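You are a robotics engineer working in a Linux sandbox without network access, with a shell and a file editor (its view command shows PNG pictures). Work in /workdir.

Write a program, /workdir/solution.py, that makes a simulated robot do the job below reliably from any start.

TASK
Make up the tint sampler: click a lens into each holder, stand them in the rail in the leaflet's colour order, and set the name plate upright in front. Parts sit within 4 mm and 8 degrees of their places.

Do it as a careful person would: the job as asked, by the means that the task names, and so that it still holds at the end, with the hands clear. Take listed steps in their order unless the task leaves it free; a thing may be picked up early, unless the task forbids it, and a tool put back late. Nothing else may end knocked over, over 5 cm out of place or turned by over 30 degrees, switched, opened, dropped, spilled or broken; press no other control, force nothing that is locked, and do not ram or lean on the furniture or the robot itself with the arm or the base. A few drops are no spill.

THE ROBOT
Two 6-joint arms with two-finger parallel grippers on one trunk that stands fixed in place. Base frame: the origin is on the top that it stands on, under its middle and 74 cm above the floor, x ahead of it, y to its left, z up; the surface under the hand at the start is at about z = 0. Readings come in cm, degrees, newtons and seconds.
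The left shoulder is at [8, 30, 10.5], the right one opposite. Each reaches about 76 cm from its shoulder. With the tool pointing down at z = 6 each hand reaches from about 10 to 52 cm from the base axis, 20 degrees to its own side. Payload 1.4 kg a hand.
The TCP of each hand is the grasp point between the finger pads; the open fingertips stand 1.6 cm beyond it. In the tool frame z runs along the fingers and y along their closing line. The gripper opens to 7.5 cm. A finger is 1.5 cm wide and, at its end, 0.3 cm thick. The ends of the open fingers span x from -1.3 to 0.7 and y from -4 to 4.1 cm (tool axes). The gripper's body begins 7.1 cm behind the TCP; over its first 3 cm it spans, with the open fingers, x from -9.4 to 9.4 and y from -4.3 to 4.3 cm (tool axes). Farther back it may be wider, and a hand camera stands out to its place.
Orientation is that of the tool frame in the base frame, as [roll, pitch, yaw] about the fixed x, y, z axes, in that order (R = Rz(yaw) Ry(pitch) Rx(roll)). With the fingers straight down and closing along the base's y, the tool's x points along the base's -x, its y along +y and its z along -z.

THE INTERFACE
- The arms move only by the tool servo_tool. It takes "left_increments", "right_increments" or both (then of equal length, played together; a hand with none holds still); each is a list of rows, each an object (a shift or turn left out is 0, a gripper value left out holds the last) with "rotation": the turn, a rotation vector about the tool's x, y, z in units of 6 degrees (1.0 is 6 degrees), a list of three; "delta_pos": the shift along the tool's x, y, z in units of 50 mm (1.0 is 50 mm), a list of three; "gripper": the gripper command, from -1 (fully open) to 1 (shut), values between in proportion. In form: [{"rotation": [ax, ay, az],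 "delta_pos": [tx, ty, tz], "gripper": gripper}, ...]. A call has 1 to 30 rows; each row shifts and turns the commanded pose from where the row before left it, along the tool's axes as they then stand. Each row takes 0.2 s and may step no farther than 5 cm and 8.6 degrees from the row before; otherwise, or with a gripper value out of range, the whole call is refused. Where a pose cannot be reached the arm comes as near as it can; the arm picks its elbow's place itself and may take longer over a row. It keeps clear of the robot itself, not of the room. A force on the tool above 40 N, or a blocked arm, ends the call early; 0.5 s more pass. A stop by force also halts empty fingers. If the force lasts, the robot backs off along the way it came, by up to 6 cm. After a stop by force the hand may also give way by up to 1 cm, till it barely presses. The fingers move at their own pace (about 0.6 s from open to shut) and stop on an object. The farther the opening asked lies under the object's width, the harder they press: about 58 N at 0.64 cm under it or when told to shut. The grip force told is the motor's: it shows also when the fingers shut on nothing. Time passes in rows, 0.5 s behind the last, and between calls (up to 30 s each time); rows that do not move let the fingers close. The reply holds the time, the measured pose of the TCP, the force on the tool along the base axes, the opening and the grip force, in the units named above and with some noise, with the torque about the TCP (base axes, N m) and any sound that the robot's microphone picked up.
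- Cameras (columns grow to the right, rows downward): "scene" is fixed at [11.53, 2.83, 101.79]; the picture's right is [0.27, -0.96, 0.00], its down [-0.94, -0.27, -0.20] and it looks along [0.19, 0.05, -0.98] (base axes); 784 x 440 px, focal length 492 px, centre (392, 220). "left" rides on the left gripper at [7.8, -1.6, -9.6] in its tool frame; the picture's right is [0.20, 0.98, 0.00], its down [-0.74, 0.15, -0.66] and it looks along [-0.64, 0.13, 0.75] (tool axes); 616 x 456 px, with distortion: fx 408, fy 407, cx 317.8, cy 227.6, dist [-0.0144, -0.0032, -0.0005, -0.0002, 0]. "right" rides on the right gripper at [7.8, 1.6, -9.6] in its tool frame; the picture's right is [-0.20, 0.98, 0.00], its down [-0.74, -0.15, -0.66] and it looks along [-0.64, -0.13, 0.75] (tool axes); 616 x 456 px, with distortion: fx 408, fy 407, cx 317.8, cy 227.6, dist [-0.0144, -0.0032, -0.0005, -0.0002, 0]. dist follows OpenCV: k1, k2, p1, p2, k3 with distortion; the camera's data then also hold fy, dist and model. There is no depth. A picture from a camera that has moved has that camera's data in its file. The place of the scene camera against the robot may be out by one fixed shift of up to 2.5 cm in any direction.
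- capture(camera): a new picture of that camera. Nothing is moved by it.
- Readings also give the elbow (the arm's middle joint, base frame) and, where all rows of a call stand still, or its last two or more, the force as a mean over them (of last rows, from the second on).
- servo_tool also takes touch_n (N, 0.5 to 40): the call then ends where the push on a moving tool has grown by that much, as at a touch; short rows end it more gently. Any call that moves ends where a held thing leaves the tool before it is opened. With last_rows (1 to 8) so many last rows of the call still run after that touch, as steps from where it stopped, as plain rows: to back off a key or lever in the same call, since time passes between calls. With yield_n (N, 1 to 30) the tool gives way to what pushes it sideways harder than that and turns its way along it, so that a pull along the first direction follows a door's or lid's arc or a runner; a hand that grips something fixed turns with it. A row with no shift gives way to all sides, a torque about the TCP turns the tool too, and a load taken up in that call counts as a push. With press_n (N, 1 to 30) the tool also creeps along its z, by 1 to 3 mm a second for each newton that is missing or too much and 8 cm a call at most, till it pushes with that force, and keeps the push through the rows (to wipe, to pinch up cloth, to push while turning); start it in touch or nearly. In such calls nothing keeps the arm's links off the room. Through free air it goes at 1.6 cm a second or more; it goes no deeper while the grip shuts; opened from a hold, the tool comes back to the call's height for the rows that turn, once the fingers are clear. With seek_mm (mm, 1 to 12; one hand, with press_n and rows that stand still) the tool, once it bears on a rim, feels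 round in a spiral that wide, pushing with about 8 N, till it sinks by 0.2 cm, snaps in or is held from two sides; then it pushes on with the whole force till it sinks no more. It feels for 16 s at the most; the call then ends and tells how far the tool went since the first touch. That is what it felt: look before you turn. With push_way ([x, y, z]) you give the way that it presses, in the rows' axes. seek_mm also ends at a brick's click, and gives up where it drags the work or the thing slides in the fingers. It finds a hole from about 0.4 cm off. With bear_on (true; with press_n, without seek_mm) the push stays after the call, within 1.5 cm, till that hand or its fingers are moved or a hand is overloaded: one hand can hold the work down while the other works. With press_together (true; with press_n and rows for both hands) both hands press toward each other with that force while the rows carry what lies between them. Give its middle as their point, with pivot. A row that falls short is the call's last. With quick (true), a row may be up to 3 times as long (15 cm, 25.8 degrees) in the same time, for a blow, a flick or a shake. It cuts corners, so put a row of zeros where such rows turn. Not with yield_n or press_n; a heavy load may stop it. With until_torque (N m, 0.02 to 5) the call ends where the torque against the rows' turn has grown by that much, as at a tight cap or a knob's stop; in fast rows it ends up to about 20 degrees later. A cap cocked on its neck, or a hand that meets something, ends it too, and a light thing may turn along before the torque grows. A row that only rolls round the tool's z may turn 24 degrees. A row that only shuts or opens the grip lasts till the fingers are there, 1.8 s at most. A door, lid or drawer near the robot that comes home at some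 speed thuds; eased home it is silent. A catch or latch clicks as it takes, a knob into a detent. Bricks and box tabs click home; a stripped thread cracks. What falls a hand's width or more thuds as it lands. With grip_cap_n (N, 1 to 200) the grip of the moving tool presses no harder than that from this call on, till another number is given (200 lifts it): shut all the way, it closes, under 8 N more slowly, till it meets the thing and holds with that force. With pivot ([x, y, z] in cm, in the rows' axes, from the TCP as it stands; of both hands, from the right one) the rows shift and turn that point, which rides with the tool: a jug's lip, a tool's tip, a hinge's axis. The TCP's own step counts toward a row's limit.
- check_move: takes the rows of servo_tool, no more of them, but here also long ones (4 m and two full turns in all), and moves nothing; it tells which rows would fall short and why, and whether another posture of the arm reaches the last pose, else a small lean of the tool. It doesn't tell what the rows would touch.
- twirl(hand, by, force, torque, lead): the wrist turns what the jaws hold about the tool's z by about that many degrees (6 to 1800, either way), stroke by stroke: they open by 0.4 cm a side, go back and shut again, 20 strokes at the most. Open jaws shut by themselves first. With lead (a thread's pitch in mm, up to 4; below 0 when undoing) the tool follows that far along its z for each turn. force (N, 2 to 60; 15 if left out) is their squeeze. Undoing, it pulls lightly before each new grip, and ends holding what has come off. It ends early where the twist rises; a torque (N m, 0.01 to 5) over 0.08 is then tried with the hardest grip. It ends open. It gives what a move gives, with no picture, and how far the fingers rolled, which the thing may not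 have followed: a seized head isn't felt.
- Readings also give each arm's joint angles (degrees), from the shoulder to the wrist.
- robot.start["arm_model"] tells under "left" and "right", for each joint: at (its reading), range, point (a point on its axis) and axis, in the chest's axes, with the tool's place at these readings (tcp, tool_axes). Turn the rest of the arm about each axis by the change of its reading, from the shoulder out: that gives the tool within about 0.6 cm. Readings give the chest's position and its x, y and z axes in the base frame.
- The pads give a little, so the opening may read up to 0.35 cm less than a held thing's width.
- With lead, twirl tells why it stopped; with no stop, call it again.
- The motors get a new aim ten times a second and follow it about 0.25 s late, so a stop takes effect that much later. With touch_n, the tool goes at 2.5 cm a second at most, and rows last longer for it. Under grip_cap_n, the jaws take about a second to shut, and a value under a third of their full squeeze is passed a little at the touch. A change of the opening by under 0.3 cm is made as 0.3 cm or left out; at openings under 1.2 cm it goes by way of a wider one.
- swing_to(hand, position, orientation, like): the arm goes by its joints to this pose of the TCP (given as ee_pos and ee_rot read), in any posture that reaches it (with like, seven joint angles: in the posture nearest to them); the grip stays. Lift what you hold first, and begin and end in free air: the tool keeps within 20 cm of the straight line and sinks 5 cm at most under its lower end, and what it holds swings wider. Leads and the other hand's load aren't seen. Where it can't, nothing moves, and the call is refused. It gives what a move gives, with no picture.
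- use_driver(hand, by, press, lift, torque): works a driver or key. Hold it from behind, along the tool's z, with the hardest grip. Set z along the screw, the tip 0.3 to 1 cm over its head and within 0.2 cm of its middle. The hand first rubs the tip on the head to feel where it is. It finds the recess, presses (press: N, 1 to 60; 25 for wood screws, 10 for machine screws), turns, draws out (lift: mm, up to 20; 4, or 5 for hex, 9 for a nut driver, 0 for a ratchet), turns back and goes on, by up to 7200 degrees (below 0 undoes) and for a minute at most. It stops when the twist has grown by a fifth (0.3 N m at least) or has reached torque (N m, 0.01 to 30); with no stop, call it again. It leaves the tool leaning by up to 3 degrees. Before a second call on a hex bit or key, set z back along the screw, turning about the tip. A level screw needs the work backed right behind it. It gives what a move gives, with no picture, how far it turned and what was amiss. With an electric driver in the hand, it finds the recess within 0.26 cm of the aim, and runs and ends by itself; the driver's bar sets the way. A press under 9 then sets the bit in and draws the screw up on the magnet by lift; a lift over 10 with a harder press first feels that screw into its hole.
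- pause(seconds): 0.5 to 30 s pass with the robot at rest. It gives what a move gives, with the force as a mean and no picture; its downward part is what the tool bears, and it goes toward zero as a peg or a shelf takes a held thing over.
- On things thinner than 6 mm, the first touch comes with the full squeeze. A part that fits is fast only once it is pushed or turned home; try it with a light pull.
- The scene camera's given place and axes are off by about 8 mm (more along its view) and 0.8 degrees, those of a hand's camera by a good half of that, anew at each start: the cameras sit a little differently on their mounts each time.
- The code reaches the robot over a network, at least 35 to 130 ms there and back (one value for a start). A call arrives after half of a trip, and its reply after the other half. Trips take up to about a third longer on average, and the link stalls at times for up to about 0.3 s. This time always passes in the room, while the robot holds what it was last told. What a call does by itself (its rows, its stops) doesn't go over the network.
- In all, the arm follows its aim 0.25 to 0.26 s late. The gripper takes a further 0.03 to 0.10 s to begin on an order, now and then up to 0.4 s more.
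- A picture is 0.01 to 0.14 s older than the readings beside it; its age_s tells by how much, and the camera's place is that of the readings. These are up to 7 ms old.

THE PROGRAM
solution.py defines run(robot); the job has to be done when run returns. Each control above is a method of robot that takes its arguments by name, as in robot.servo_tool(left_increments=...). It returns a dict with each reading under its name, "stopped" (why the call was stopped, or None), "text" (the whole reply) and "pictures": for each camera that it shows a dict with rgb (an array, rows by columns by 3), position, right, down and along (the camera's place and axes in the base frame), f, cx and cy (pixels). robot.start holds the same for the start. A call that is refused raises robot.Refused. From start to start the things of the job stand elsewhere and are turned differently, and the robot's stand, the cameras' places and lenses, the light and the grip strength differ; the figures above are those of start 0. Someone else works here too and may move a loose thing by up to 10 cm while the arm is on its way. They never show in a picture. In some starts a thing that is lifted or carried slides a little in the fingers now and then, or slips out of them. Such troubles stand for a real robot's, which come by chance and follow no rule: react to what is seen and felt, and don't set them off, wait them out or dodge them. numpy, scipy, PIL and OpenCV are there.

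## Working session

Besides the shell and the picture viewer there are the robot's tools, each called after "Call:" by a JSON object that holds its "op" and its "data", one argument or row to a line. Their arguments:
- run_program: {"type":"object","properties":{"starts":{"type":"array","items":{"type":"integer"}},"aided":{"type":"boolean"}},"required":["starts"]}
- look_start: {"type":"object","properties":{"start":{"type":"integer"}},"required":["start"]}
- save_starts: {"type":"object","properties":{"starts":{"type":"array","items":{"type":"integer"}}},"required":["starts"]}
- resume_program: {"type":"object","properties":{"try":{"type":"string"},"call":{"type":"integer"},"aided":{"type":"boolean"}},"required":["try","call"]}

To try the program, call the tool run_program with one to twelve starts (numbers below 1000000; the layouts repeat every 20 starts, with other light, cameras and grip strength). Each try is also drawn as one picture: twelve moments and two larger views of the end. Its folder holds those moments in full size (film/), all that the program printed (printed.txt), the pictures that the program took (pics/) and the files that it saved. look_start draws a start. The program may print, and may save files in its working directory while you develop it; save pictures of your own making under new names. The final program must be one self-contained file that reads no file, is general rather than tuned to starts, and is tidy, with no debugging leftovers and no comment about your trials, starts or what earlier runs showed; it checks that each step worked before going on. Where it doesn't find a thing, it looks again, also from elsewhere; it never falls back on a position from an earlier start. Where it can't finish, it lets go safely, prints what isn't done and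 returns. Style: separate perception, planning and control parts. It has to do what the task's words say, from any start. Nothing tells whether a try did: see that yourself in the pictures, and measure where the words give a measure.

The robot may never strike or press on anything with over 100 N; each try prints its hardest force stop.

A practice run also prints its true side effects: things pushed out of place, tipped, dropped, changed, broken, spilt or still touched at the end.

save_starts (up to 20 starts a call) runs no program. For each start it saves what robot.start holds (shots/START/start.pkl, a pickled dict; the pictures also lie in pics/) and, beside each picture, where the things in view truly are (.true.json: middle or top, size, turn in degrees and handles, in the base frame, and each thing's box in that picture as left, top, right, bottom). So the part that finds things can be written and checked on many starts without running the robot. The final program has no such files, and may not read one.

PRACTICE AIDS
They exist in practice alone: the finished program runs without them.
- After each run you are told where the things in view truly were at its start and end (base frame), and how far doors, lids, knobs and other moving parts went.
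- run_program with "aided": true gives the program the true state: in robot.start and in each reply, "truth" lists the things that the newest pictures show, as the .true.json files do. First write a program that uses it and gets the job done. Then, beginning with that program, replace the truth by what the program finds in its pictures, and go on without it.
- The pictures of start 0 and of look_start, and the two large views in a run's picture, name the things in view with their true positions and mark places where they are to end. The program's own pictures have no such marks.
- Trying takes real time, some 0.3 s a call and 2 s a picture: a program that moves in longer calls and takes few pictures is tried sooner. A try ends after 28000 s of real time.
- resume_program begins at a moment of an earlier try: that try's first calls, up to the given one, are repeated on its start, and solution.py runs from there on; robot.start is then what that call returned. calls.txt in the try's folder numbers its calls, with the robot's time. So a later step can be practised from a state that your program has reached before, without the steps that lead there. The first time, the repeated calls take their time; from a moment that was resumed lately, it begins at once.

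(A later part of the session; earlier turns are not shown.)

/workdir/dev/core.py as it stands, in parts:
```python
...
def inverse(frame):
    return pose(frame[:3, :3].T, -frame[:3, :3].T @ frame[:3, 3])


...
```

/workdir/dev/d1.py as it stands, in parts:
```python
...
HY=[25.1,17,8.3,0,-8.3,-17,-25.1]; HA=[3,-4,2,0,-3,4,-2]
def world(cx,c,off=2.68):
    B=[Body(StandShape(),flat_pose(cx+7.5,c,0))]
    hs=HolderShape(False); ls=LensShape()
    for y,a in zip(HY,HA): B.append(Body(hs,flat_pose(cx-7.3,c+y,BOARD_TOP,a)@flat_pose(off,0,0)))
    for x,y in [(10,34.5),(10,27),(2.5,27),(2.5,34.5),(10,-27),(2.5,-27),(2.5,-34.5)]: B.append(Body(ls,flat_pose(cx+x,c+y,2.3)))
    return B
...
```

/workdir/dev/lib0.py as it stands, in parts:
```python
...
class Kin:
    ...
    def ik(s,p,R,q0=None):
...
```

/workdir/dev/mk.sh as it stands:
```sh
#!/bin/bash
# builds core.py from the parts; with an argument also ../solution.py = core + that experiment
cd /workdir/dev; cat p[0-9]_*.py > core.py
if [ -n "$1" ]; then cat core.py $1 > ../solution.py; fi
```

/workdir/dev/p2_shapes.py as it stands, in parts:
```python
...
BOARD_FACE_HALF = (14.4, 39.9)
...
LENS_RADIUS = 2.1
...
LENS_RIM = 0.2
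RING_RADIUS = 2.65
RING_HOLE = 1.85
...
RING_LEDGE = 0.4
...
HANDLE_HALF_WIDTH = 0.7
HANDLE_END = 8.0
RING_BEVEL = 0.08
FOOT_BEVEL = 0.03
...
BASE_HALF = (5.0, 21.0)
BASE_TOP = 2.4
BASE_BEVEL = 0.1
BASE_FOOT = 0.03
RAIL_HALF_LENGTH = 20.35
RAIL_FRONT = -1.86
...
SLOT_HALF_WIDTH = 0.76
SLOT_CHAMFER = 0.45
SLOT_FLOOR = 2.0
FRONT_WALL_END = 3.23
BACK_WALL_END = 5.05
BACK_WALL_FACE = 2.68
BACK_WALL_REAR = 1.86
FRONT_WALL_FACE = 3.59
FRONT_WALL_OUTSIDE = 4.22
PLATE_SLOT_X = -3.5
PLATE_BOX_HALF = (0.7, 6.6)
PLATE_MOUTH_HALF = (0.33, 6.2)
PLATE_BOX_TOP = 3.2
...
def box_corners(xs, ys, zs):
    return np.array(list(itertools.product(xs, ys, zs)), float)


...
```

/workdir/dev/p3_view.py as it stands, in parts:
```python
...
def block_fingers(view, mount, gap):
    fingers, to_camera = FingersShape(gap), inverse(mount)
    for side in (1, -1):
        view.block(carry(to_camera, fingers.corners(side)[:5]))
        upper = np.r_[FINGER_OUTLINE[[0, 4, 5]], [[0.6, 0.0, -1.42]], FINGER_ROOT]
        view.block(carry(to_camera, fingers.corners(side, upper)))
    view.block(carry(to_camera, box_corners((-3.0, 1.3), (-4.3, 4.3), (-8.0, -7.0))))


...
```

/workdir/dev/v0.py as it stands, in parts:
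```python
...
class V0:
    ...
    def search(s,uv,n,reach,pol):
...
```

View /workdir/dev/z.png

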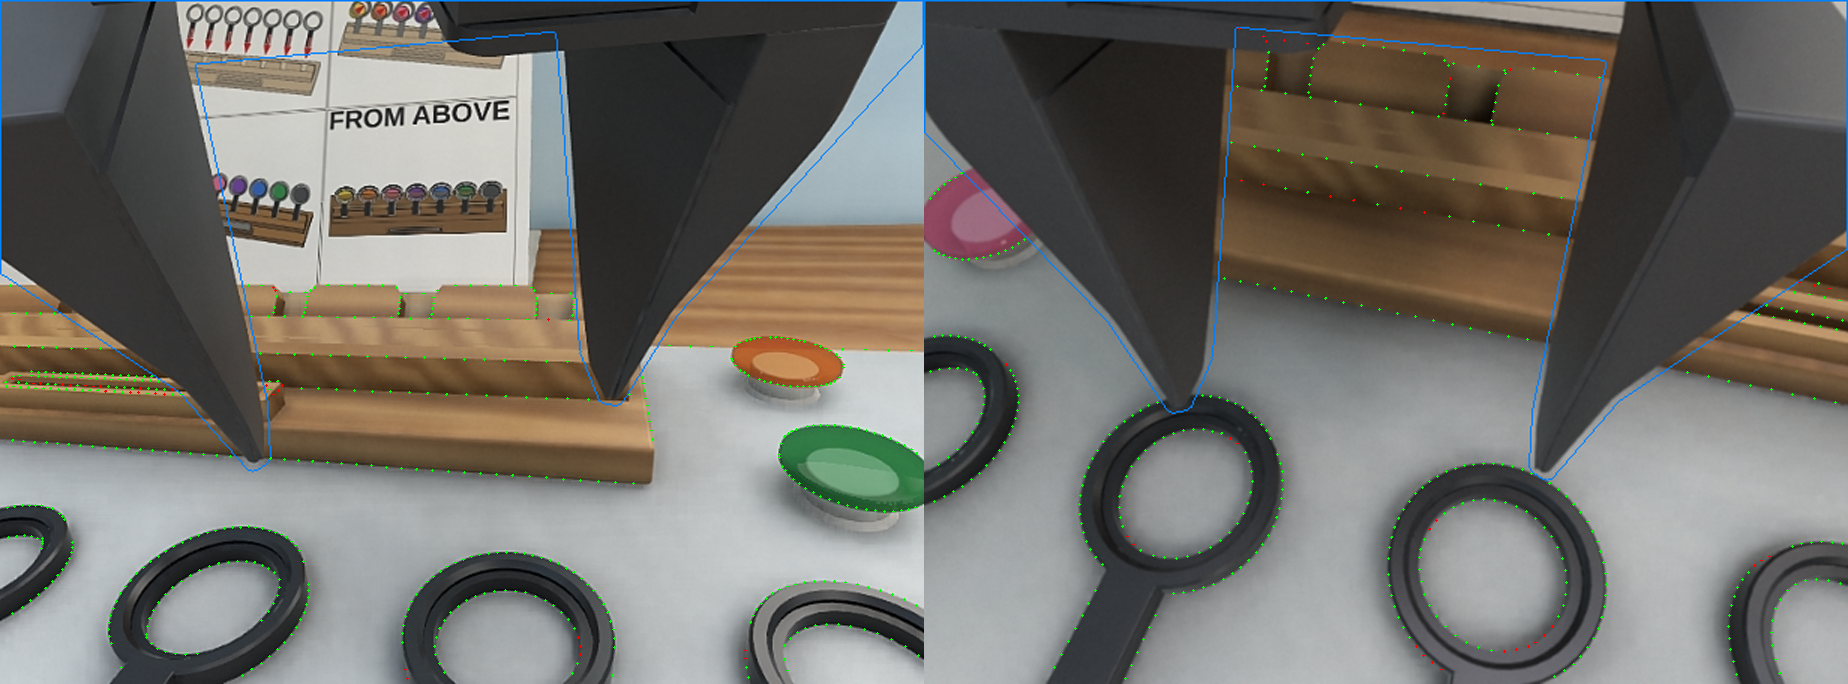

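```bash
cd /workdir/dev; python3 - <<'E'
import re
s=open('p2_shapes.py').read()
for k,v in dict(LENS_RADIUS=2.09,LENS_RIM=0.29,RING_RADIUS=2.637,RING_HOLE=1.865,RING_LEDGE=0.45,RING_BEVEL=0.095,FOOT_BEVEL=0.03,HANDLE_HALF_WIDTH=0.71,HANDLE_END=7.97,BOARD_FACE_HALF=(14.32,39.83),BASE_HALF=(4.95,20.97),BASE_TOP=2.5,BASE_BEVEL=0.08,BASE_FOOT=0.05,RAIL_HALF_LENGTH=20.31,RAIL_FRONT=-1.89,SLOT_HALF_WIDTH=0.735,SLOT_CHAMFER=0.38,SLOT_FLOOR=2.08,FRONT_WALL_END=3.28,BACK_WALL_END=5.08,BACK_WALL_FACE=2.79,BACK_WALL_REAR=1.97,FRONT_WALL_FACE=3.63,FRONT_WALL_OUTSIDE=4.24,PLATE_SLOT_X=-3.39,PLATE_BOX_HALF=(0.71,6.59),PLATE_MOUTH_HALF=(0.34,6.2),PLATE_BOX_TOP=3.21).items():
    s,n=re.subn(rf'^{k} = .*$',f'{k} = {v}',s,flags=re.M); assert n==1,k
open('p2_shapes.py','w').write(s)
s=open('p3_view.py').read()
s=s.replace("box_corners((-3.0, 1.3), (-4.3, 4.3), (-8.0, -7.0))","box_corners((-3.0, 1.5), (-4.3, 4.3), (-8.0, -7.0))")
open('p3_view.py','w').write(s)
E
sed -i 's/off=2.68/off=2.715/' d1.py; ./mk.sh; export OMP_NUM_THREADS=1 OPENBLAS_NUM_THREADS=1; time python3 d1.py | cut -c1-150
cat > k1.py <<'E'
from core import *
import pickle,re
from lib0 import Kin
np.set_printoptions(precision=2,suppress=True,linewidth=200)
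D=pickle.load(open('d1.pkl','rb'))
for s in (13,15):
    st=pickle.load(open(f'../shots/{s}/start.pkl','rb'))
    for h in ('right','left'):
        k=Kin(st,h); Q=[eval(re.search(r' q (\[.*?\])',l).group(1)) for l in open(f'../runs/006_start{s}/printed.txt') if l.startswith(h)]
        rows=[]
        for d in [d for d in D if d['s']==s and d['h']==h]:
            T=d['T']; q0=np.array(Q[d['i']])[[0,1,3,4,5,6]]
            qr,_=k.ik(T[:3,3],T[:3,:3],q0); Tt=d['C']@inverse(d['M']); qt,_=k.ik(Tt[:3,3],Tt[:3,:3],q0); qc,_=k.ik(*d['cmd'],q0)
            d.update(qr=qr,qt=qt,qc=qc,q0=q0,Tt=Tt)
            if s==15 and h=='left' or (s==13 and h=='right' and d['i']>=22): print(d['i'],round(d['sup'],2),qr.round(0),'true-read',qt-qr,'cmd-read',qc-qr,'tcp',Tt[:3,3]-T[:3,3])
        E=[d for d in D if d['s']==s and d['h']==h and d['sup']>0.7]
        print(s,h,'mean',np.mean([d['qt']-d['qr'] for d in E],0),'std',np.std([d['qt']-d['qr'] for d in E],0),'ik-vs-reading',np.std([d['q0']-d['qr'] for d in E],0),np.mean([d['q0']-d['qr'] for d in E],0))
pickle.dump(D,open('d1q.pkl','wb'))
E
python3 k1.py
```

```text
13 right mount [ 0.03 -0.03 -0.68  0.27  0.38  0.02]
[0.89, 0.94, 0.77, 0.9, 0.7, 0.87, 0.93, 0.94, 0.22, 0.9, 0.95, 0.92, 0.94, 0.96, 0.91, 0.93, 0.99, 0.91, 0.83, 0.87, 0.85, 0.83, 0.93, 0.92, 0.93, 0.
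13 left mount [-0.49  0.34  0.15 -0.05 -0.27  0.05]
[0.95, 0.95, 0.84, 0.96, 0.91, 0.94, 0.89, 0.93, 0.95, 0.93, 0.92, 0.93, 0.88, 0.87, 0.88, 0.98, 0.96, 0.95, 0.79, 0.93, 0.83, 0.91, 0.95, 0.94, 0.92,
15 right mount [-0.26  0.09  0.09 -0.16  0.11  0.22]
[0.78, 0.94, 0.77, 0.96, 0.94, 0.92, 0.87, 0.98, 0.9, 0.95, 0.95, 0.9, 0.93, 0.92, 0.91, 0.89, 0.96, 0.95, 0.94, 0.89, 0.87, 0.97, 0.96, 0.95, 0.96, 0
15 left mount [-0.15  0.2   0.44 -0.11 -0.3  -0.13]
[0.8, 0.94, 0.9, 0.9, 0.91, 0.74, 0.87, 0.96, 0.93, 0.9, 0.99, 0.96, 0.9, 0.74, 0.93, 0.71, 0.38, 0.94, 0.92, 0.9, 0.97, 0.9, 0.92, 0.92, 0.93, 0.91, 
22 0.93 [ 19.  10. 102.  69.  91.  19.] true-read [ 1.11  1.9  -1.57  1.6   3.1  -0.65] cmd-read [-0.38 -0.74  0.64 -0.69 -0.57 -0.67] tcp [ 0.14 -0.4  -0.18]
23 0.92 [ 19.  10. 104.  66.  91.  19.] true-read [ 1.12  1.96 -1.69  1.74  3.12 -0.66] cmd-read [-0.37 -0.37  0.43 -0.53 -0.53 -0.69] tcp [ 0.14 -0.41 -0.16]
24 0.93 [ 19.  10. 106.  64.  91.  19.] true-read [ 1.08  1.93 -1.65  1.76  3.14 -0.68] cmd-read [-0.39  0.01  0.72 -0.66 -0.51 -0.7 ] tcp [ 0.12 -0.44 -0.17]
25 0.92 [ 19.  10. 108.  62.  91.  20.] true-read [ 1.05  1.88 -1.67  1.81  3.13 -0.71] cmd-read [-0.41  0.46  0.74 -0.67 -0.51 -0.72] tcp [ 0.11 -0.46 -0.14]
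26 0.93 [ 19.  10. 108.  63.  91.  19.] true-read [ 1.07  1.93 -1.69  1.58  3.12 -0.7 ] cmd-read [-0.39  0.01 -1.02  0.53 -0.52 -0.72] tcp [ 0.21 -0.42 -0.16]
27 0.91 [ 19.  10. 106.  65.  91.  20.] true-read [ 1.07  1.91 -1.57  1.43  3.14 -0.72] cmd-read [-0.39 -0.39 -0.98  0.38 -0.5  -0.74] tcp [ 0.21 -0.42 -0.2 ]
28 0.92 [ 20.  10. 105.  66.  90.  20.] true-read [ 0.69  1.92 -1.62  1.49  3.13 -0.82] cmd-read [ 0.32  0.34 -1.06  0.51 -0.48  0.14] tcp [ 0.28 -0.58 -0.19]
29 0.93 [ 22.  10. 104.  66.  90.  22.] true-read [ 0.67  1.85 -1.61  1.56  3.18 -0.85] cmd-read [ 0.27  1.04 -1.23  0.61 -0.43  0.16] tcp [ 0.28 -0.61 -0.18]
30 0.94 [ 21.  10. 104.  66.  90.  21.] true-read [ 1.03  1.88 -1.62  1.55  3.14 -0.74] cmd-read [-0.53  0.28 -0.28  0.45 -0.46 -0.96] tcp [ 0.2  -0.43 -0.19]
31 0.9 [ 19.  10. 104.  66.  90.  20.] true-read [ 1.08  1.84 -1.57  1.55  3.14 -0.68] cmd-read [-0.59 -0.44  0.57  0.34 -0.44 -1.03] tcp [ 0.17 -0.42 -0.18]
32 0.92 [ 18.  10. 104.  66.  90.  19.] true-read [ 1.1   1.77 -1.57  1.54  3.11 -0.67] cmd-read [-0.24  1.33 -1.29  0.45 -0.46 -0.71] tcp [ 0.16 -0.4  -0.15]
33 0.94 [ 18.  12. 101.  66.  90.  18.] true-read [ 1.12  1.79 -1.72  1.69  3.1  -0.65] cmd-read [-0.34  1.29 -1.36  0.63 -0.47 -0.72] tcp [ 0.15 -0.36 -0.12]
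34 0.93 [ 18.  12. 102.  66.  90.  18.] true-read [ 0.99  1.9  -1.67  1.65  3.1  -0.7 ] cmd-read [ 0.08 -0.65  0.5   0.11 -0.48 -0.24] tcp [ 0.16 -0.43 -0.19]
35 0.92 [ 18.  10. 104.  66.  90.  19.] true-read [ 0.74  1.97 -1.69  1.7   3.12 -0.78] cmd-read [ 0.4  -1.01  0.69 -0.24 -0.45  0.25] tcp [ 0.21 -0.57 -0.17]
36 0.86 [23. 27. 86. 77. 86. 23.] true-read [ 0.57  1.97 -2.51  2.21  3.17 -0.97] cmd-read [ 0.27  1.21 -1.04  0.61 -0.42  0.09] tcp [ 0.36 -0.58 -0.07]
13 right mean [ 0.93  1.76 -1.43  1.57  2.99 -0.72] std [0.48 0.33 0.72 0.62 0.17 0.46] ik-vs-reading [0.07 0.05 0.07 0.04 0.03 0.05] [ 0.    0.    0.02 -0.06 -0.04 -0.03]
13 left mean [-0.37  2.53 -2.6   2.75  0.64 -3.16] std [0.51 0.27 0.79 0.7  0.29 0.45] ik-vs-reading [0.03 0.05 0.05 0.05 0.04 0.04] [-0.04  0.01 -0.07  0.07  0.02 -0.01]
15 right mean [ 0.35 -0.17  0.35 -0.35  0.64  0.57] std [0.18 0.21 0.15 0.27 0.2  0.11] ik-vs-reading [0.04 0.04 0.05 0.06 0.04 0.04] [ 0.03 -0.08  0.09 -0.05  0.01  0.04]
0 0.8 [ 29.  -8. 118.  43.  89.  -1.] true-read [-0.12 -1.74  1.55 -1.24 -0.52  3.02] cmd-read [ 0.48 -1.09  1.05 -1.11  0.77  0.17] tcp [-0.33 -0.18  0.15]
1 0.94 [ 23.   6. 107.  83.  82.  29.] true-read [-0.21 -1.45  1.62 -2.05 -0.5   2.93] cmd-read [-0.75  0.69 -0.16  0.45 -0.88  0.36] tcp [ 0.07 -0.31 -0.28]
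2 0.9 [ 22. -13. 119.  43.  83. -13.] true-read [ 0.09 -1.9   1.49 -1.16 -0.38  2.99] cmd-read [-0.44 -1.1   1.03 -0.96 -1.02 -0.46] tcp [-0.4  -0.25  0.23]
3 0.9 [ 32.  -8. 115.  76.  90.  -1.] true-read [ 0.01 -1.8   1.7  -1.84 -0.59  3.46] cmd-read [ 0.35  0.21 -0.42  1.02  0.39  0.4 ] tcp [-0.24 -0.37 -0.26]
4 0.91 [ 15.  -8. 116.  70.  89. -46.] true-read [-0.28 -2.2   1.96 -1.85 -0.7   2.8 ] cmd-read [-0.5   0.52  0.27 -0.18 -0.83 -0.9 ] tcp [-0.32 -0.17 -0.16]
5 0.74 [37. 32. 70. 79. 89.  5.] true-read [-0.06 -1.61  2.67 -2.53 -0.44  3.43] cmd-read [ 0.48  1.19 -0.93  0.56  0.71  0.77] tcp [-0.19 -0.29 -0.18]
6 0.87 [48. 20. 93. 80. 87. 17.] true-read [ 0.24 -1.06  1.91 -2.42 -0.15  3.94] cmd-read [ 0.52 -1.71  1.24  0.21 -0.71  0.75] tcp [-0.21 -0.43 -0.46]
7 0.96 [47. 11. 95. 65. 90.  1.] true-read [ 0.65 -1.39  1.96 -1.81 -0.24  3.65] cmd-read [-0.62 -1.27  1.02 -0.93  0.35 -1.03] tcp [-0.59 -0.41 -0.14]
8 0.93 [ 62. -11. 118.  49.  97.  15.] true-read [ 1.08 -1.13  1.37 -1.06  0.39  3.97] cmd-read [ 0.45 -0.84  0.97 -0.99  0.67  0.53] tcp [-0.66 -0.27 -0.11]
9 0.9 [ 28.  17.  87.  74.  88. -38.] true-read [ 0.16 -1.82  2.49 -2.39 -0.63  3.39] cmd-read [-0.13  1.04 -1.02  0.53  0.53 -0.59] tcp [-0.42 -0.32 -0.15]
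10 0.99 [ 12.  -4. 110.  78.  89.  18.] true-read [-0.62 -1.74  1.65 -1.95 -0.8   2.38] cmd-read [-0.5  -0.94  1.02  0.42 -0.23  0.58] tcp [ 0.09 -0.21 -0.19]
11 0.96 [ 46. -24. 130.  54. 104.  33.] true-read [ 0.5  -1.76  1.28 -0.67 -0.25  3.65] cmd-read [-0.05 -0.69  0.84 -0.93  0.46 -0.12] tcp [-0.39 -0.29 -0.03]
12 0.9 [ 40.   2. 107.  61.  91.   3.] true-read [ 0.55 -1.59  1.9  -1.78 -0.09  3.6 ] cmd-read [-0.48  0.97 -1.23  0.76 -0.85 -0.76] tcp [-0.44 -0.37 -0.12]
13 0.74 [ 54.   2. 110.  40. 102.  22.] true-read [ 0.51 -1.24  1.58 -1.23  0.02  3.45] cmd-read [ 0.4   0.43  0.72 -0.69  0.78  0.61] tcp [-0.5  -0.23 -0.  ]
14 0.93 [ 61.  39.  50.  76.  85. -22.] true-read [ 0.51 -1.8   3.83 -3.15  0.5   3.86] cmd-read [ 0.29  0.97 -0.69  0.71 -1.08 -0.58] tcp [-0.5  -0.2  -0.32]
15 0.71 [ 58.  19.  89.  48. 108.  33.] true-read [ 0.81 -1.01  2.03 -1.75  0.12  3.41] cmd-read [-0.18 -1.63  0.94 -0.81  0.73  0.87] tcp [-0.64 -0.42 -0.21]
16 0.38 [ 49.  27.  75.  57. 104.  32.] true-read [ -0.41  -5.74  11.66 -11.62  -0.13  -0.24] cmd-read [-0.14  1.2  -1.01  0.67 -0.75 -0.28] tcp [ 0.13  0.3  -0.88]
17 0.94 [ 46.   8. 100.  77.  87.  39.] true-read [ 0.58 -1.29  1.81 -2.03 -0.18  3.76] cmd-read [-0.64 -1.11  1.1   0.33 -0.95  0.14] tcp [-0.26 -0.49 -0.27]
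18 0.92 [ 18.  -9. 116.  71.  90.   7.] true-read [-0.38 -1.84  1.62 -1.56 -0.89  2.71] cmd-read [-0.77 -0.61  0.74 -0.64  0.39 -1.04] tcp [-0.14 -0.31 -0.14]
19 0.9 [ 17.  -0. 112.  48.  66. -48.] true-read [-0.05 -2.13  2.04 -1.7  -0.4   3.06] cmd-read [-0.58  0.74 -1.19 -0.61 -1.06 -0.78] tcp [-0.48 -0.1   0.21]
20 0.97 [50. 12. 90. 71. 96. 44.] true-read [ 0.25 -1.23  1.8  -1.61 -0.38  3.57] cmd-read [ 0.07  1.03 -1.2   0.85  0.52  0.23] tcp [-0.29 -0.36 -0.12]
21 0.9 [51.  9. 98. 68. 95. 37.] true-read [ 0.33 -1.17  1.78 -1.61 -0.06  3.78] cmd-read [ 0.39 -1.32  1.17 -0.8  -0.56 -0.65] tcp [-0.29 -0.3  -0.2 ]
22 0.92 [ 34.   6. 107.  68.  91.  34.] true-read [ 0.08 -1.39  1.66 -1.66 -0.41  3.27] cmd-read [-0.23 -1.13  0.81 -0.07 -0.6  -0.52] tcp [-0.14 -0.34 -0.12]
23 0.92 [ 34.   6. 109.  66.  91.  34.] true-read [ 0.05 -1.43  1.69 -1.61 -0.39  3.23] cmd-read [-0.26 -0.81  0.64 -0.76 -0.58 -0.48] tcp [-0.16 -0.3  -0.12]
24 0.93 [ 34.   6. 110.  64.  91.  34.] true-read [ 0.07 -1.45  1.66 -1.57 -0.37  3.26] cmd-read [-0.25 -0.38  1.   -0.87 -0.57 -0.47] tcp [-0.17 -0.3  -0.09]
25 0.91 [ 34.   6. 112.  62.  91.  34.] true-read [ 0.09 -1.53  1.75 -1.65 -0.33  3.3 ] cmd-read [-0.24  0.12  1.02 -0.81 -0.56 -0.46] tcp [-0.17 -0.3  -0.09]
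26 0.93 [ 34.   6. 112.  63.  91.  34.] true-read [ 0.03 -1.49  1.77 -1.8  -0.38  3.23] cmd-read [-0.27 -0.38 -0.71  0.44 -0.58 -0.5 ] tcp [-0.13 -0.31 -0.13]
27 0.91 [ 33.   6. 110.  65.  91.  34.] true-read [ 0.07 -1.43  1.71 -1.77 -0.35  3.25] cmd-read [-0.22 -0.8  -0.8   0.54 -0.55 -0.47] tcp [-0.12 -0.33 -0.14]
28 0.91 [ 32.   6. 110.  65.  91.  32.] true-read [ 0.02 -1.43  1.69 -1.73 -0.41  3.21] cmd-read [-0.29 -1.55  0.42  0.49 -0.51 -0.47] tcp [-0.12 -0.32 -0.13]
29 0.93 [ 30.   4. 111.  65.  91.  31.] true-read [-0.02 -1.44  1.61 -1.62 -0.5   3.14] cmd-read [-0.35 -1.22  0.69  0.49 -0.55 -0.7 ] tcp [-0.12 -0.32 -0.1 ]
30 0.93 [ 31.   4. 111.  65.  91.  31.] true-read [-0.3  -1.48  1.66 -1.66 -0.46  3.11] cmd-read [ 0.27 -0.12 -0.44  0.52 -0.52  0.37] tcp [-0.05 -0.21 -0.11]
31 0.91 [ 33.   5. 111.  65.  90.  33.] true-read [-0.25 -1.56  1.74 -1.69 -0.39  3.21] cmd-read [ 0.09  0.71 -1.07  0.59 -0.48  0.19] tcp [-0.07 -0.2  -0.1 ]
32 0.89 [ 33.   6. 108.  65.  91.  33.] true-read [ 0.1  -1.53  1.78 -1.75 -0.44  3.28] cmd-read [-0.38  0.72 -0.99  0.65 -0.51 -0.53] tcp [-0.17 -0.35 -0.1 ]
33 0.92 [ 32.   8. 106.  65.  90.  32.] true-read [ 0.04 -1.56  1.78 -1.75 -0.45  3.18] cmd-read [-0.52  0.84 -0.93  0.58 -0.5  -0.72] tcp [-0.15 -0.32 -0.07]
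34 0.92 [ 32.   8. 106.  65.  90.  32.] true-read [-0.26 -1.42  1.66 -1.7  -0.45  3.12] cmd-read [ 0.18 -0.84  1.    0.34 -0.49  0.22] tcp [-0.04 -0.22 -0.08]
35 0.91 [ 33.   6. 109.  65.  90.  33.] true-read [-0.28 -1.42  1.68 -1.65 -0.43  3.16] cmd-read [ 0.25 -0.94  0.75  0.19 -0.49  0.4 ] tcp [-0.06 -0.2  -0.11]
36 0.92 [35. 24. 91. 74. 84. 34.] true-read [-0.26 -1.42  2.14 -2.49 -0.31  3.28] cmd-read [ 0.23  0.8  -0.84  0.6  -0.93  0.48] tcp [ 0.08 -0.25 -0.25]
15 left mean [ 0.1  -1.52  1.83 -1.76 -0.34  3.31] std [0.36 0.27 0.43 0.44 0.28 0.34] ik-vs-reading [0.06 0.05 0.05 0.05 0.05 0.07] [-0.07  0.04 -0.02 -0.03 -0.02 -0.01]
real	1m14.085s
user	1m8.366s
sys	0m7.135s
```

```bash
cd /workdir && ls -la . dev runs && cat dev/mk.sh && cat dev/p1_geom.py dev/p2_shapes.py
```

```text
.:
total 40
drwxr-xr-x  7 agent agent 4096 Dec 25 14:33 .
drwxr-xr-x 22 root  root  4096 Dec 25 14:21 ..
drwxr-xr-x  2 agent agent 4096 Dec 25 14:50 dev
drwxr-xr-x  2 agent agent 4096 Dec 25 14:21 pics
drwxr-xr-x  8 agent agent 4096 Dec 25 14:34 runs
drwxr-xr-x 22 agent agent 4096 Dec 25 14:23 shots
-rw-r--r--  1 agent agent 4930 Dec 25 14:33 solution.py
drwxr-xr-x  3 agent agent 4096 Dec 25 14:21 start0

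dev:
total 261360
drwxr-xr-x 2 agent agent      4096 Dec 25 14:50 .
drwxr-xr-x 7 agent agent      4096 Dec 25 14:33 ..
-rw-r--r-- 1 agent agent      1853 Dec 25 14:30 ba1.py
-rw-r--r-- 1 agent agent       908 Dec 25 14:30 cam0.py
-rw-r--r-- 1 agent agent     24557 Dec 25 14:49 core.py
-rw-r--r-- 1 agent agent 124912334 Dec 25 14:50 d1.pkl
-rw-r--r-- 1 agent agent      1871 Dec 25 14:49 d1.py
-rw-r--r-- 1 agent agent 124983719 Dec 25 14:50 d1q.pkl
-rw-r--r-- 1 agent agent      3299 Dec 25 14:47 d2.py
-rw-r--r-- 1 agent agent       820 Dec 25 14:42 dbg.py
-rw-r--r-- 1 agent agent       633 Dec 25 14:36 f1.py
-rw-r--r-- 1 agent agent      1933 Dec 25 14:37 f2.py
-rw-r--r-- 1 agent agent      3798 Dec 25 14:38 f3.py
-rw-r--r-- 1 agent agent      8774 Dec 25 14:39 fingers.pkl
-rw-r--r-- 1 agent agent      1205 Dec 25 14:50 k1.py
-rw-r--r-- 1 agent agent      3333 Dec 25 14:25 lib0.py
-rw-r--r-- 1 agent agent   3585670 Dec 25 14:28 m1.png
-rw-r--r-- 1 agent agent   1214089 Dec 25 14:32 m2.png
-rwxr-xr-x 1 agent agent       207 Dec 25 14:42 mk.sh
-rw-r--r-- 1 agent agent       837 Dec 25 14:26 mont.py
-rw-r--r-- 1 agent agent       811 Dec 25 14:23 ov.py
-rw-r--r-- 1 agent agent   3151119 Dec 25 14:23 ov0.png
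-rw-r--r-- 1 agent agent   3336254 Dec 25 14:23 ov12.png
-rw-r--r-- 1 agent agent   1005478 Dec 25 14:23 ov18.png
-rw-r--r-- 1 agent agent   3129668 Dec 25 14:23 ov6.png
-rw-r--r-- 1 agent agent      2644 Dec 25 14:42 p1_geom.py
-rw-r--r-- 1 agent agent     10300 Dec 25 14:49 p2_shapes.py
-rw-r--r-- 1 agent agent     11613 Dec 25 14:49 p3_view.py
-rw-r--r-- 1 agent agent       591 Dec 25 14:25 t1.py
-rw-r--r-- 1 agent agent      1175 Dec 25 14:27 t2.py
-rw-r--r-- 1 agent agent      1565 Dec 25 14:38 v0.py
-rw-r--r-- 1 agent agent   2146391 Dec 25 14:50 z.png
-rw-r--r-- 1 agent agent      1120 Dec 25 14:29 zoom.py

runs:
total 32
drwxr-xr-x 8 agent agent 4096 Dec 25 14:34 .
drwxr-xr-x 7 agent agent 4096 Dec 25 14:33 ..
drwxr-xr-x 3 agent agent 4096 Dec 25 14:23 002_start1
drwxr-xr-x 4 agent agent 4096 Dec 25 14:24 003_start0
drwxr-xr-x 4 agent agent 4096 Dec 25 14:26 004_start0
drwxr-xr-x 4 agent agent 4096 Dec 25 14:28 005_start9
drwxr-xr-x 4 agent agent 4096 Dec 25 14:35 006_start13
drwxr-xr-x 4 agent agent 4096 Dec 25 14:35 006_start15
#!/bin/bash
# builds core.py from the parts; with an argument also ../solution.py = core + that experiment
cd /workdir/dev; cat p[0-9]_*.py > core.py
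if [ -n "$1" ]; then cat core.py $1 > ../solution.py; fi
"""Make up the tint sampler: lenses into holders, holders into the rail, name plate in front.

Lengths are in cm and angles in degrees unless a name says otherwise.  A pose is a 4x4 matrix.
The file has four parts: shapes of the things, perception, planning and control, and the job itself.
"""
import itertools

import cv2
import numpy as np
from scipy import ndimage
from scipy.optimize import least_squares
from scipy.spatial import ConvexHull
from scipy.spatial.transform import Rotation


# ======================================================================================
# Geometry
# ======================================================================================

X, Y, Z = np.eye(3)


def pose(rotation=None, place=(0.0, 0.0, 0.0)):
    result = np.eye(4)
    if rotation is not None:
        result[:3, :3] = rotation
    result[:3, 3] = place
    return result


def turn(vector):
    """Rotation matrix of a rotation vector in degrees."""
    return cv2.Rodrigues(np.radians(np.asarray(vector, float)))[0]


def turn_of(rotation):
    return np.degrees(Rotation.from_matrix(rotation).as_rotvec())


def inverse(frame):
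    return pose(frame[:3, :3].T, -frame[:3, :3].T @ frame[:3, 3])


def carry(frame, points):
    return np.asarray(points, float) @ frame[:3, :3].T + frame[:3, 3]


def shifted(frame, shift):
    return pose(frame[:3, :3], frame[:3, 3] + shift)


def nudged(frame, step):
    """The frame shifted by step[:3] and turned about its origin by step[3:], both in its own axes."""
    return frame @ pose(turn(step[3:]), step[:3])


def step_between(first, second):
    """The step that nudges the first frame into the second."""
    between = inverse(first) @ second
    return np.r_[between[:3, 3], turn_of(between[:3, :3])]


def flat_pose(x, y, z, yaw=0.0):
    return pose(turn(Z * yaw), (x, y, z))


def yaw_of(frame):
    return float(np.degrees(np.arctan2(frame[1, 0], frame[0, 0])))


def wrapped(angle, period=360.0):
    return (angle + period / 2) % period - period / 2


def unit(vectors):
    vectors = np.asarray(vectors, float)
    return vectors / np.maximum(np.linalg.norm(vectors, axis=-1, keepdims=True), 1e-9)


def sample_line(start, end, spacing, margin=0.0):
    """Evenly spread points on a line and the line's direction at each."""
    start, end = np.asarray(start, float), np.asarray(end, float)
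    length = np.linalg.norm(end - start)
    count = max(1, int(round((length - 2 * margin) / spacing)))
    along = margin + (np.arange(count) + 0.5) / count * (length - 2 * margin)
    way = (end - start) / length
    return start + along[:, None] * way, np.tile(way, (count, 1))


# ======================================================================================
# Shapes of the things
# ======================================================================================

BOARD_HALF = (14.5, 40.0)
BOARD_FACE_HALF = (14.32, 39.83)
BOARD_TOP = 0.9
PEDESTAL_TOP = 2.1

LENS_RADIUS = 2.09
LENS_THICKNESS = 0.4
LENS_RIM = 0.29

RING_RADIUS = 2.637
RING_HOLE = 1.865
RING_MOUTH = 2.28
RING_LEDGE = 0.45
HOLDER_THICKNESS = 0.8
HANDLE_HALF_WIDTH = 0.71
HANDLE_END = 7.97
RING_BEVEL = 0.095
FOOT_BEVEL = 0.03

PLATE_HALF_LENGTH = 6.0
PLATE_HALF_THICKNESS = 0.15
PLATE_HEIGHT = 3.4

# The stand, in a frame on the table under its middle: x away from the robot, y along the rail.
STAND_BEHIND_BOARD_MIDDLE = 7.5
BASE_HALF = (4.95, 20.97)
BASE_TOP = 2.5
BASE_BEVEL = 0.08
BASE_FOOT = 0.05
RAIL_HALF_LENGTH = 20.31
RAIL_FRONT = -1.89
SLOT_PITCH = 5.8
SLOT_HALF_WIDTH = 0.735
SLOT_CHAMFER = 0.38
SLOT_FLOOR = 2.08
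FRONT_WALL_END = 3.28
BACK_WALL_END = 5.08
BACK_WALL_FACE = 2.79
BACK_WALL_REAR = 1.97
FRONT_WALL_FACE = 3.63
FRONT_WALL_OUTSIDE = 4.24
PLATE_SLOT_X = -3.39
PLATE_BOX_HALF = (0.71, 6.59)
PLATE_MOUTH_HALF = (0.34, 6.2)
PLATE_BOX_TOP = 3.21

# The slots lean back by 45 degrees: SLOT_UP runs up a slot, SLOT_OUT out of its back wall.
SLOT_UP = unit([1.0, 0.0, 1.0])
SLOT_OUT = unit([-1.0, 0.0, 1.0])

# A finger's outline in the tool frame, y counted outward from half the opening.
FINGER_OUTLINE = np.array([[-4.21, 0.10, -3.0], [-0.65, -0.04, 1.24], [0.59, -0.02, 1.46],
                           [0.73, 0.21, 1.40], [0.81, 0.65, -1.42], [0.87, 1.46, -3.5]])
FINGER_ROOT = np.array([[0.9, 2.75, -6.2], [0.9, 2.85, -9.0], [0.9, 0.2, -9.0], [-6.0, 0.2, -5.0]])


class Solid:
    """A convex body that hides what lies behind it."""

    def __init__(self, corners):
        self.planes = np.unique(ConvexHull(corners).equations.round(6), axis=0)

    def hides(self, eye, points, grown=-0.03):
        at_eye = self.planes[:, :3] @ eye + self.planes[:, 3] - grown
        at_point = points @ self.planes[:, :3].T + self.planes[:, 3] - grown
        with np.errstate(divide='ignore', invalid='ignore'):
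            crossing = at_eye / (at_eye - at_point)
        enters = np.where((at_eye > 0) & (at_point < 0), crossing, 0.0).max(1)
        leaves = np.where((at_eye < 0) & (at_point > 0), crossing, 1.0).min(1)
        return (enters < leaves) & ~((at_eye > 0) & (at_point > 0)).any(1)


def box_corners(xs, ys, zs):
    return np.array(list(itertools.product(xs, ys, zs)), float)


def circle(radius, count):
    angle = (np.arange(count) + 0.5) * 2 * np.pi / count
    radial = np.c_[np.cos(angle), np.sin(angle), np.zeros(count)]
    return radius * radial, np.cross(Z, radial)


def polygon(corners, spacing, margin=0.0, closed=True):
    corners = [np.asarray(corner, float) for corner in corners]
    ends = zip(corners, corners[1:] + corners[:1]) if closed else zip(corners, corners[1:])
    return joined([sample_line(start, end, spacing, margin) for start, end in ends])


def rectangle(half, z, spacing, margin=0.0, x=0.0):
    signs = ((1, -1), (1, 1), (-1, 1), (-1, -1))
    return polygon([(x + i * half[0], j * half[1], z) for i, j in signs], spacing, margin)


def joined(parts):
    return tuple(np.concatenate(column) for column in zip(*parts))


def with_contrast(lines, contrast):
    """Contrast 1: darker on the left of the line's direction, seen from above; 0: not known."""
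    return lines[0], lines[1], np.full(len(lines[0]), float(contrast))


def wall_silhouette(lines, low, high, eye):
    """The outline of an upright wall: its foot where it faces the eye, else its top."""
    points, ways = lines
    facing = ((eye - points) * np.cross(ways, Z)).sum(1) > 0
    near, far = (low, high) if eye[2] > (low + high) / 2 else (high, low)
    return points + np.where(facing, near, far)[:, None] * Z, ways


class LensShape:
    """Origin in the middle of the lens."""

    def __init__(self):
        self.rim = circle(LENS_RADIUS, 56)
        points = circle(LENS_RADIUS, 12)[0]
        self.solids = [Solid(np.r_[points + Z * LENS_THICKNESS / 2, points - Z * LENS_THICKNESS / 2])]

    def edges(self, eye):
        return with_contrast(wall_silhouette(self.rim, -LENS_RIM / 2, LENS_RIM / 2, eye), 1)


class HolderShape:
    """Origin under the middle of the ring, recess up, the handle along -x."""

    def __init__(self, filled):
        self.filled = filled
        points, ways = circle(RING_RADIUS, 64)
        free = (points[:, 0] > 0) | (np.abs(points[:, 1]) > HANDLE_HALF_WIDTH + 0.15)
        w, neck = HANDLE_HALF_WIDTH, -RING_RADIUS
        self.outer = joined([(points[free], ways[free]),
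                             sample_line((neck, w, 0), (-HANDLE_END, w, 0), 0.3, 0.3),
                             sample_line((-HANDLE_END, w, 0), (-HANDLE_END, -w, 0), 0.25, 0.3),
                             sample_line((-HANDLE_END, -w, 0), (neck, -w, 0), 0.3, 0.3)])
        points, ways = circle(RING_HOLE, 40)
        self.hole = points, -ways
        self.mouth = points * RING_MOUTH / RING_HOLE + Z * HOLDER_THICKNESS
        ring = circle(RING_RADIUS, 12)[0]
        self.solids = [Solid(box_corners((-HANDLE_END, neck), (-w, w), (0, HOLDER_THICKNESS))),
                       Solid(np.r_[ring, ring + Z * HOLDER_THICKNESS])]

    def edges(self, eye):
        points, ways = wall_silhouette(self.outer, FOOT_BEVEL, HOLDER_THICKNESS - RING_BEVEL, eye)
        seen = ~(self.solids[0].hides(eye, points, -0.08) | self.solids[1].hides(eye, points, -0.12))
        parts = [(points[seen], ways[seen])]
        if not self.filled:
            points, ways = wall_silhouette(self.hole, 0.0, RING_LEDGE, eye)
            share = (HOLDER_THICKNESS - points[:, 2]) / (eye[2] - points[:, 2])
            at_mouth = np.linalg.norm((points + share[:, None] * (eye - points))[:, :2], axis=1)
            share = (RING_LEDGE - points[:, 2]) / (eye[2] - points[:, 2])
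            at_ledge = np.linalg.norm((points + share[:, None] * (eye - points))[:, :2], axis=1)
            seen = (at_mouth < RING_MOUTH - 0.1) & (at_ledge < RING_HOLE + 0.01)
            parts.append((points[seen], ways[seen]))
        return with_contrast(joined(parts), 1)


def in_rail(up, out, y):
    return up * SLOT_UP + out * SLOT_OUT + y * Y


def slot_y(index):
    """Slots are counted from the left, as the robot faces the stand."""
    return (3 - index) * SLOT_PITCH


class StandShape:
    """The stand with the board that it is fixed to."""

    def __init__(self):
        end = RAIL_HALF_LENGTH
        shoulder = np.array([RAIL_FRONT, 0, FRONT_WALL_OUTSIDE / SLOT_OUT[2] + RAIL_FRONT])
        front = [np.array([RAIL_FRONT, 0, BASE_TOP]), shoulder, in_rail(FRONT_WALL_END, FRONT_WALL_OUTSIDE, 0),
                 in_rail(FRONT_WALL_END, FRONT_WALL_FACE + 0.2, 0)]
        back = [in_rail(BACK_WALL_END, BACK_WALL_FACE, 0), in_rail(BACK_WALL_END, BACK_WALL_REAR, 0)]
        back.append(np.array([back[1][0], 0, BASE_TOP]))
        feet = [np.array([x, 0, BASE_TOP]) for x in (front[3][0], -1.3)]
        self.solids = [Solid(box_corners((-BASE_HALF[0], BASE_HALF[0]), (-BASE_HALF[1], BASE_HALF[1]),
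                                         (BOARD_TOP, BASE_TOP))),
                       Solid(box_corners(PLATE_SLOT_X + np.array([-1, 1]) * PLATE_BOX_HALF[0],
                                         (-PLATE_BOX_HALF[1], PLATE_BOX_HALF[1]), (BASE_TOP, PLATE_BOX_TOP))),
                       Solid([p + s * end * Y for p in front + feet[:1] for s in (-1, 1)]),
                       Solid([p + s * end * Y for p in back + feet[1:] for s in (-1, 1)])]
        lines = [sample_line(p - end * Y, p + end * Y, 0.8, 0.3) for p in front[:3] + back[:2]]
        for side in (-1, 1):
            lines.append(polygon([p + side * end * Y for p in front[:3]], 0.3, 0.15, closed=False))
            lines.append(polygon([p + side * end * Y for p in back], 0.3, 0.15, closed=False))
        borders = [end] + [slot_y(i) + s * SLOT_HALF_WIDTH for i in range(7) for s in (1, -1)] + [-end]
        for left, right in zip(borders[::2], borders[1::2]):
            side = [(SLOT_FLOOR, left), (BACK_WALL_END - SLOT_CHAMFER, left), (BACK_WALL_END, left - SLOT_CHAMFER),
                    (BACK_WALL_END, right + SLOT_CHAMFER), (BACK_WALL_END - SLOT_CHAMFER, right), (SLOT_FLOOR, right)]
            self.solids.append(Solid([in_rail(up, out, y) for up, y in side
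                                      for out in (BACK_WALL_FACE, FRONT_WALL_FACE)]))
            face = [in_rail(up, FRONT_WALL_FACE, y) for up, y in side]
            lines += [polygon(face[:3], 0.25, 0.08, closed=False), sample_line(face[2], face[3], 0.7, 0.2),
                      polygon(face[3:], 0.25, 0.08, closed=False)]
        lines += [rectangle(PLATE_BOX_HALF, PLATE_BOX_TOP, 0.4, 0.15, PLATE_SLOT_X),
                  rectangle(PLATE_MOUTH_HALF, PLATE_BOX_TOP, 0.4, 0.1, PLATE_SLOT_X)]
        points, ways = rectangle(BOARD_FACE_HALF, BOARD_TOP, 1.0, 0.5, -STAND_BEHIND_BOARD_MIDDLE)
        self.fixed_lines = joined([with_contrast(joined(lines), 0), with_contrast((points, -ways), 1)])
        self.base = rectangle(BASE_HALF, 0.0, 0.6, 0.3)

    def edges(self, eye):
        base = with_contrast(wall_silhouette(self.base, BOARD_TOP + BASE_FOOT, BASE_TOP - BASE_BEVEL, eye), 1)
        points, ways, contrast = joined([self.fixed_lines, base])
        seen = ~np.any([solid.hides(eye, points, -0.12 if i == 0 else -0.03) for i, solid in enumerate(self.solids)], axis=0)
        return points[seen], ways[seen], contrast[seen]


class FingersShape:
    """Both fingers at one opening, in the tool frame."""

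    def __init__(self, gap):
        self.gap = gap
        self.solids = []

    def corners(self, side, outline=FINGER_OUTLINE):
        return (outline + Y * self.gap / 2) * [1, side, 1]

    def edges(self, eye):
        parts = []
        for side in (1, -1):
            corners = self.corners(side)
            inner_face_seen = self.gap > 1.0 and side * eye[1] < self.gap / 2 - 0.7
            for i in range(0 if inner_face_seen else 2, len(corners) - 1):
                points, ways = sample_line(corners[i], corners[i + 1], 0.12 if i == 2 else 0.25, 0.06)
                parts.append((points, -side * ways))
        return with_contrast(joined(parts), 1)
```

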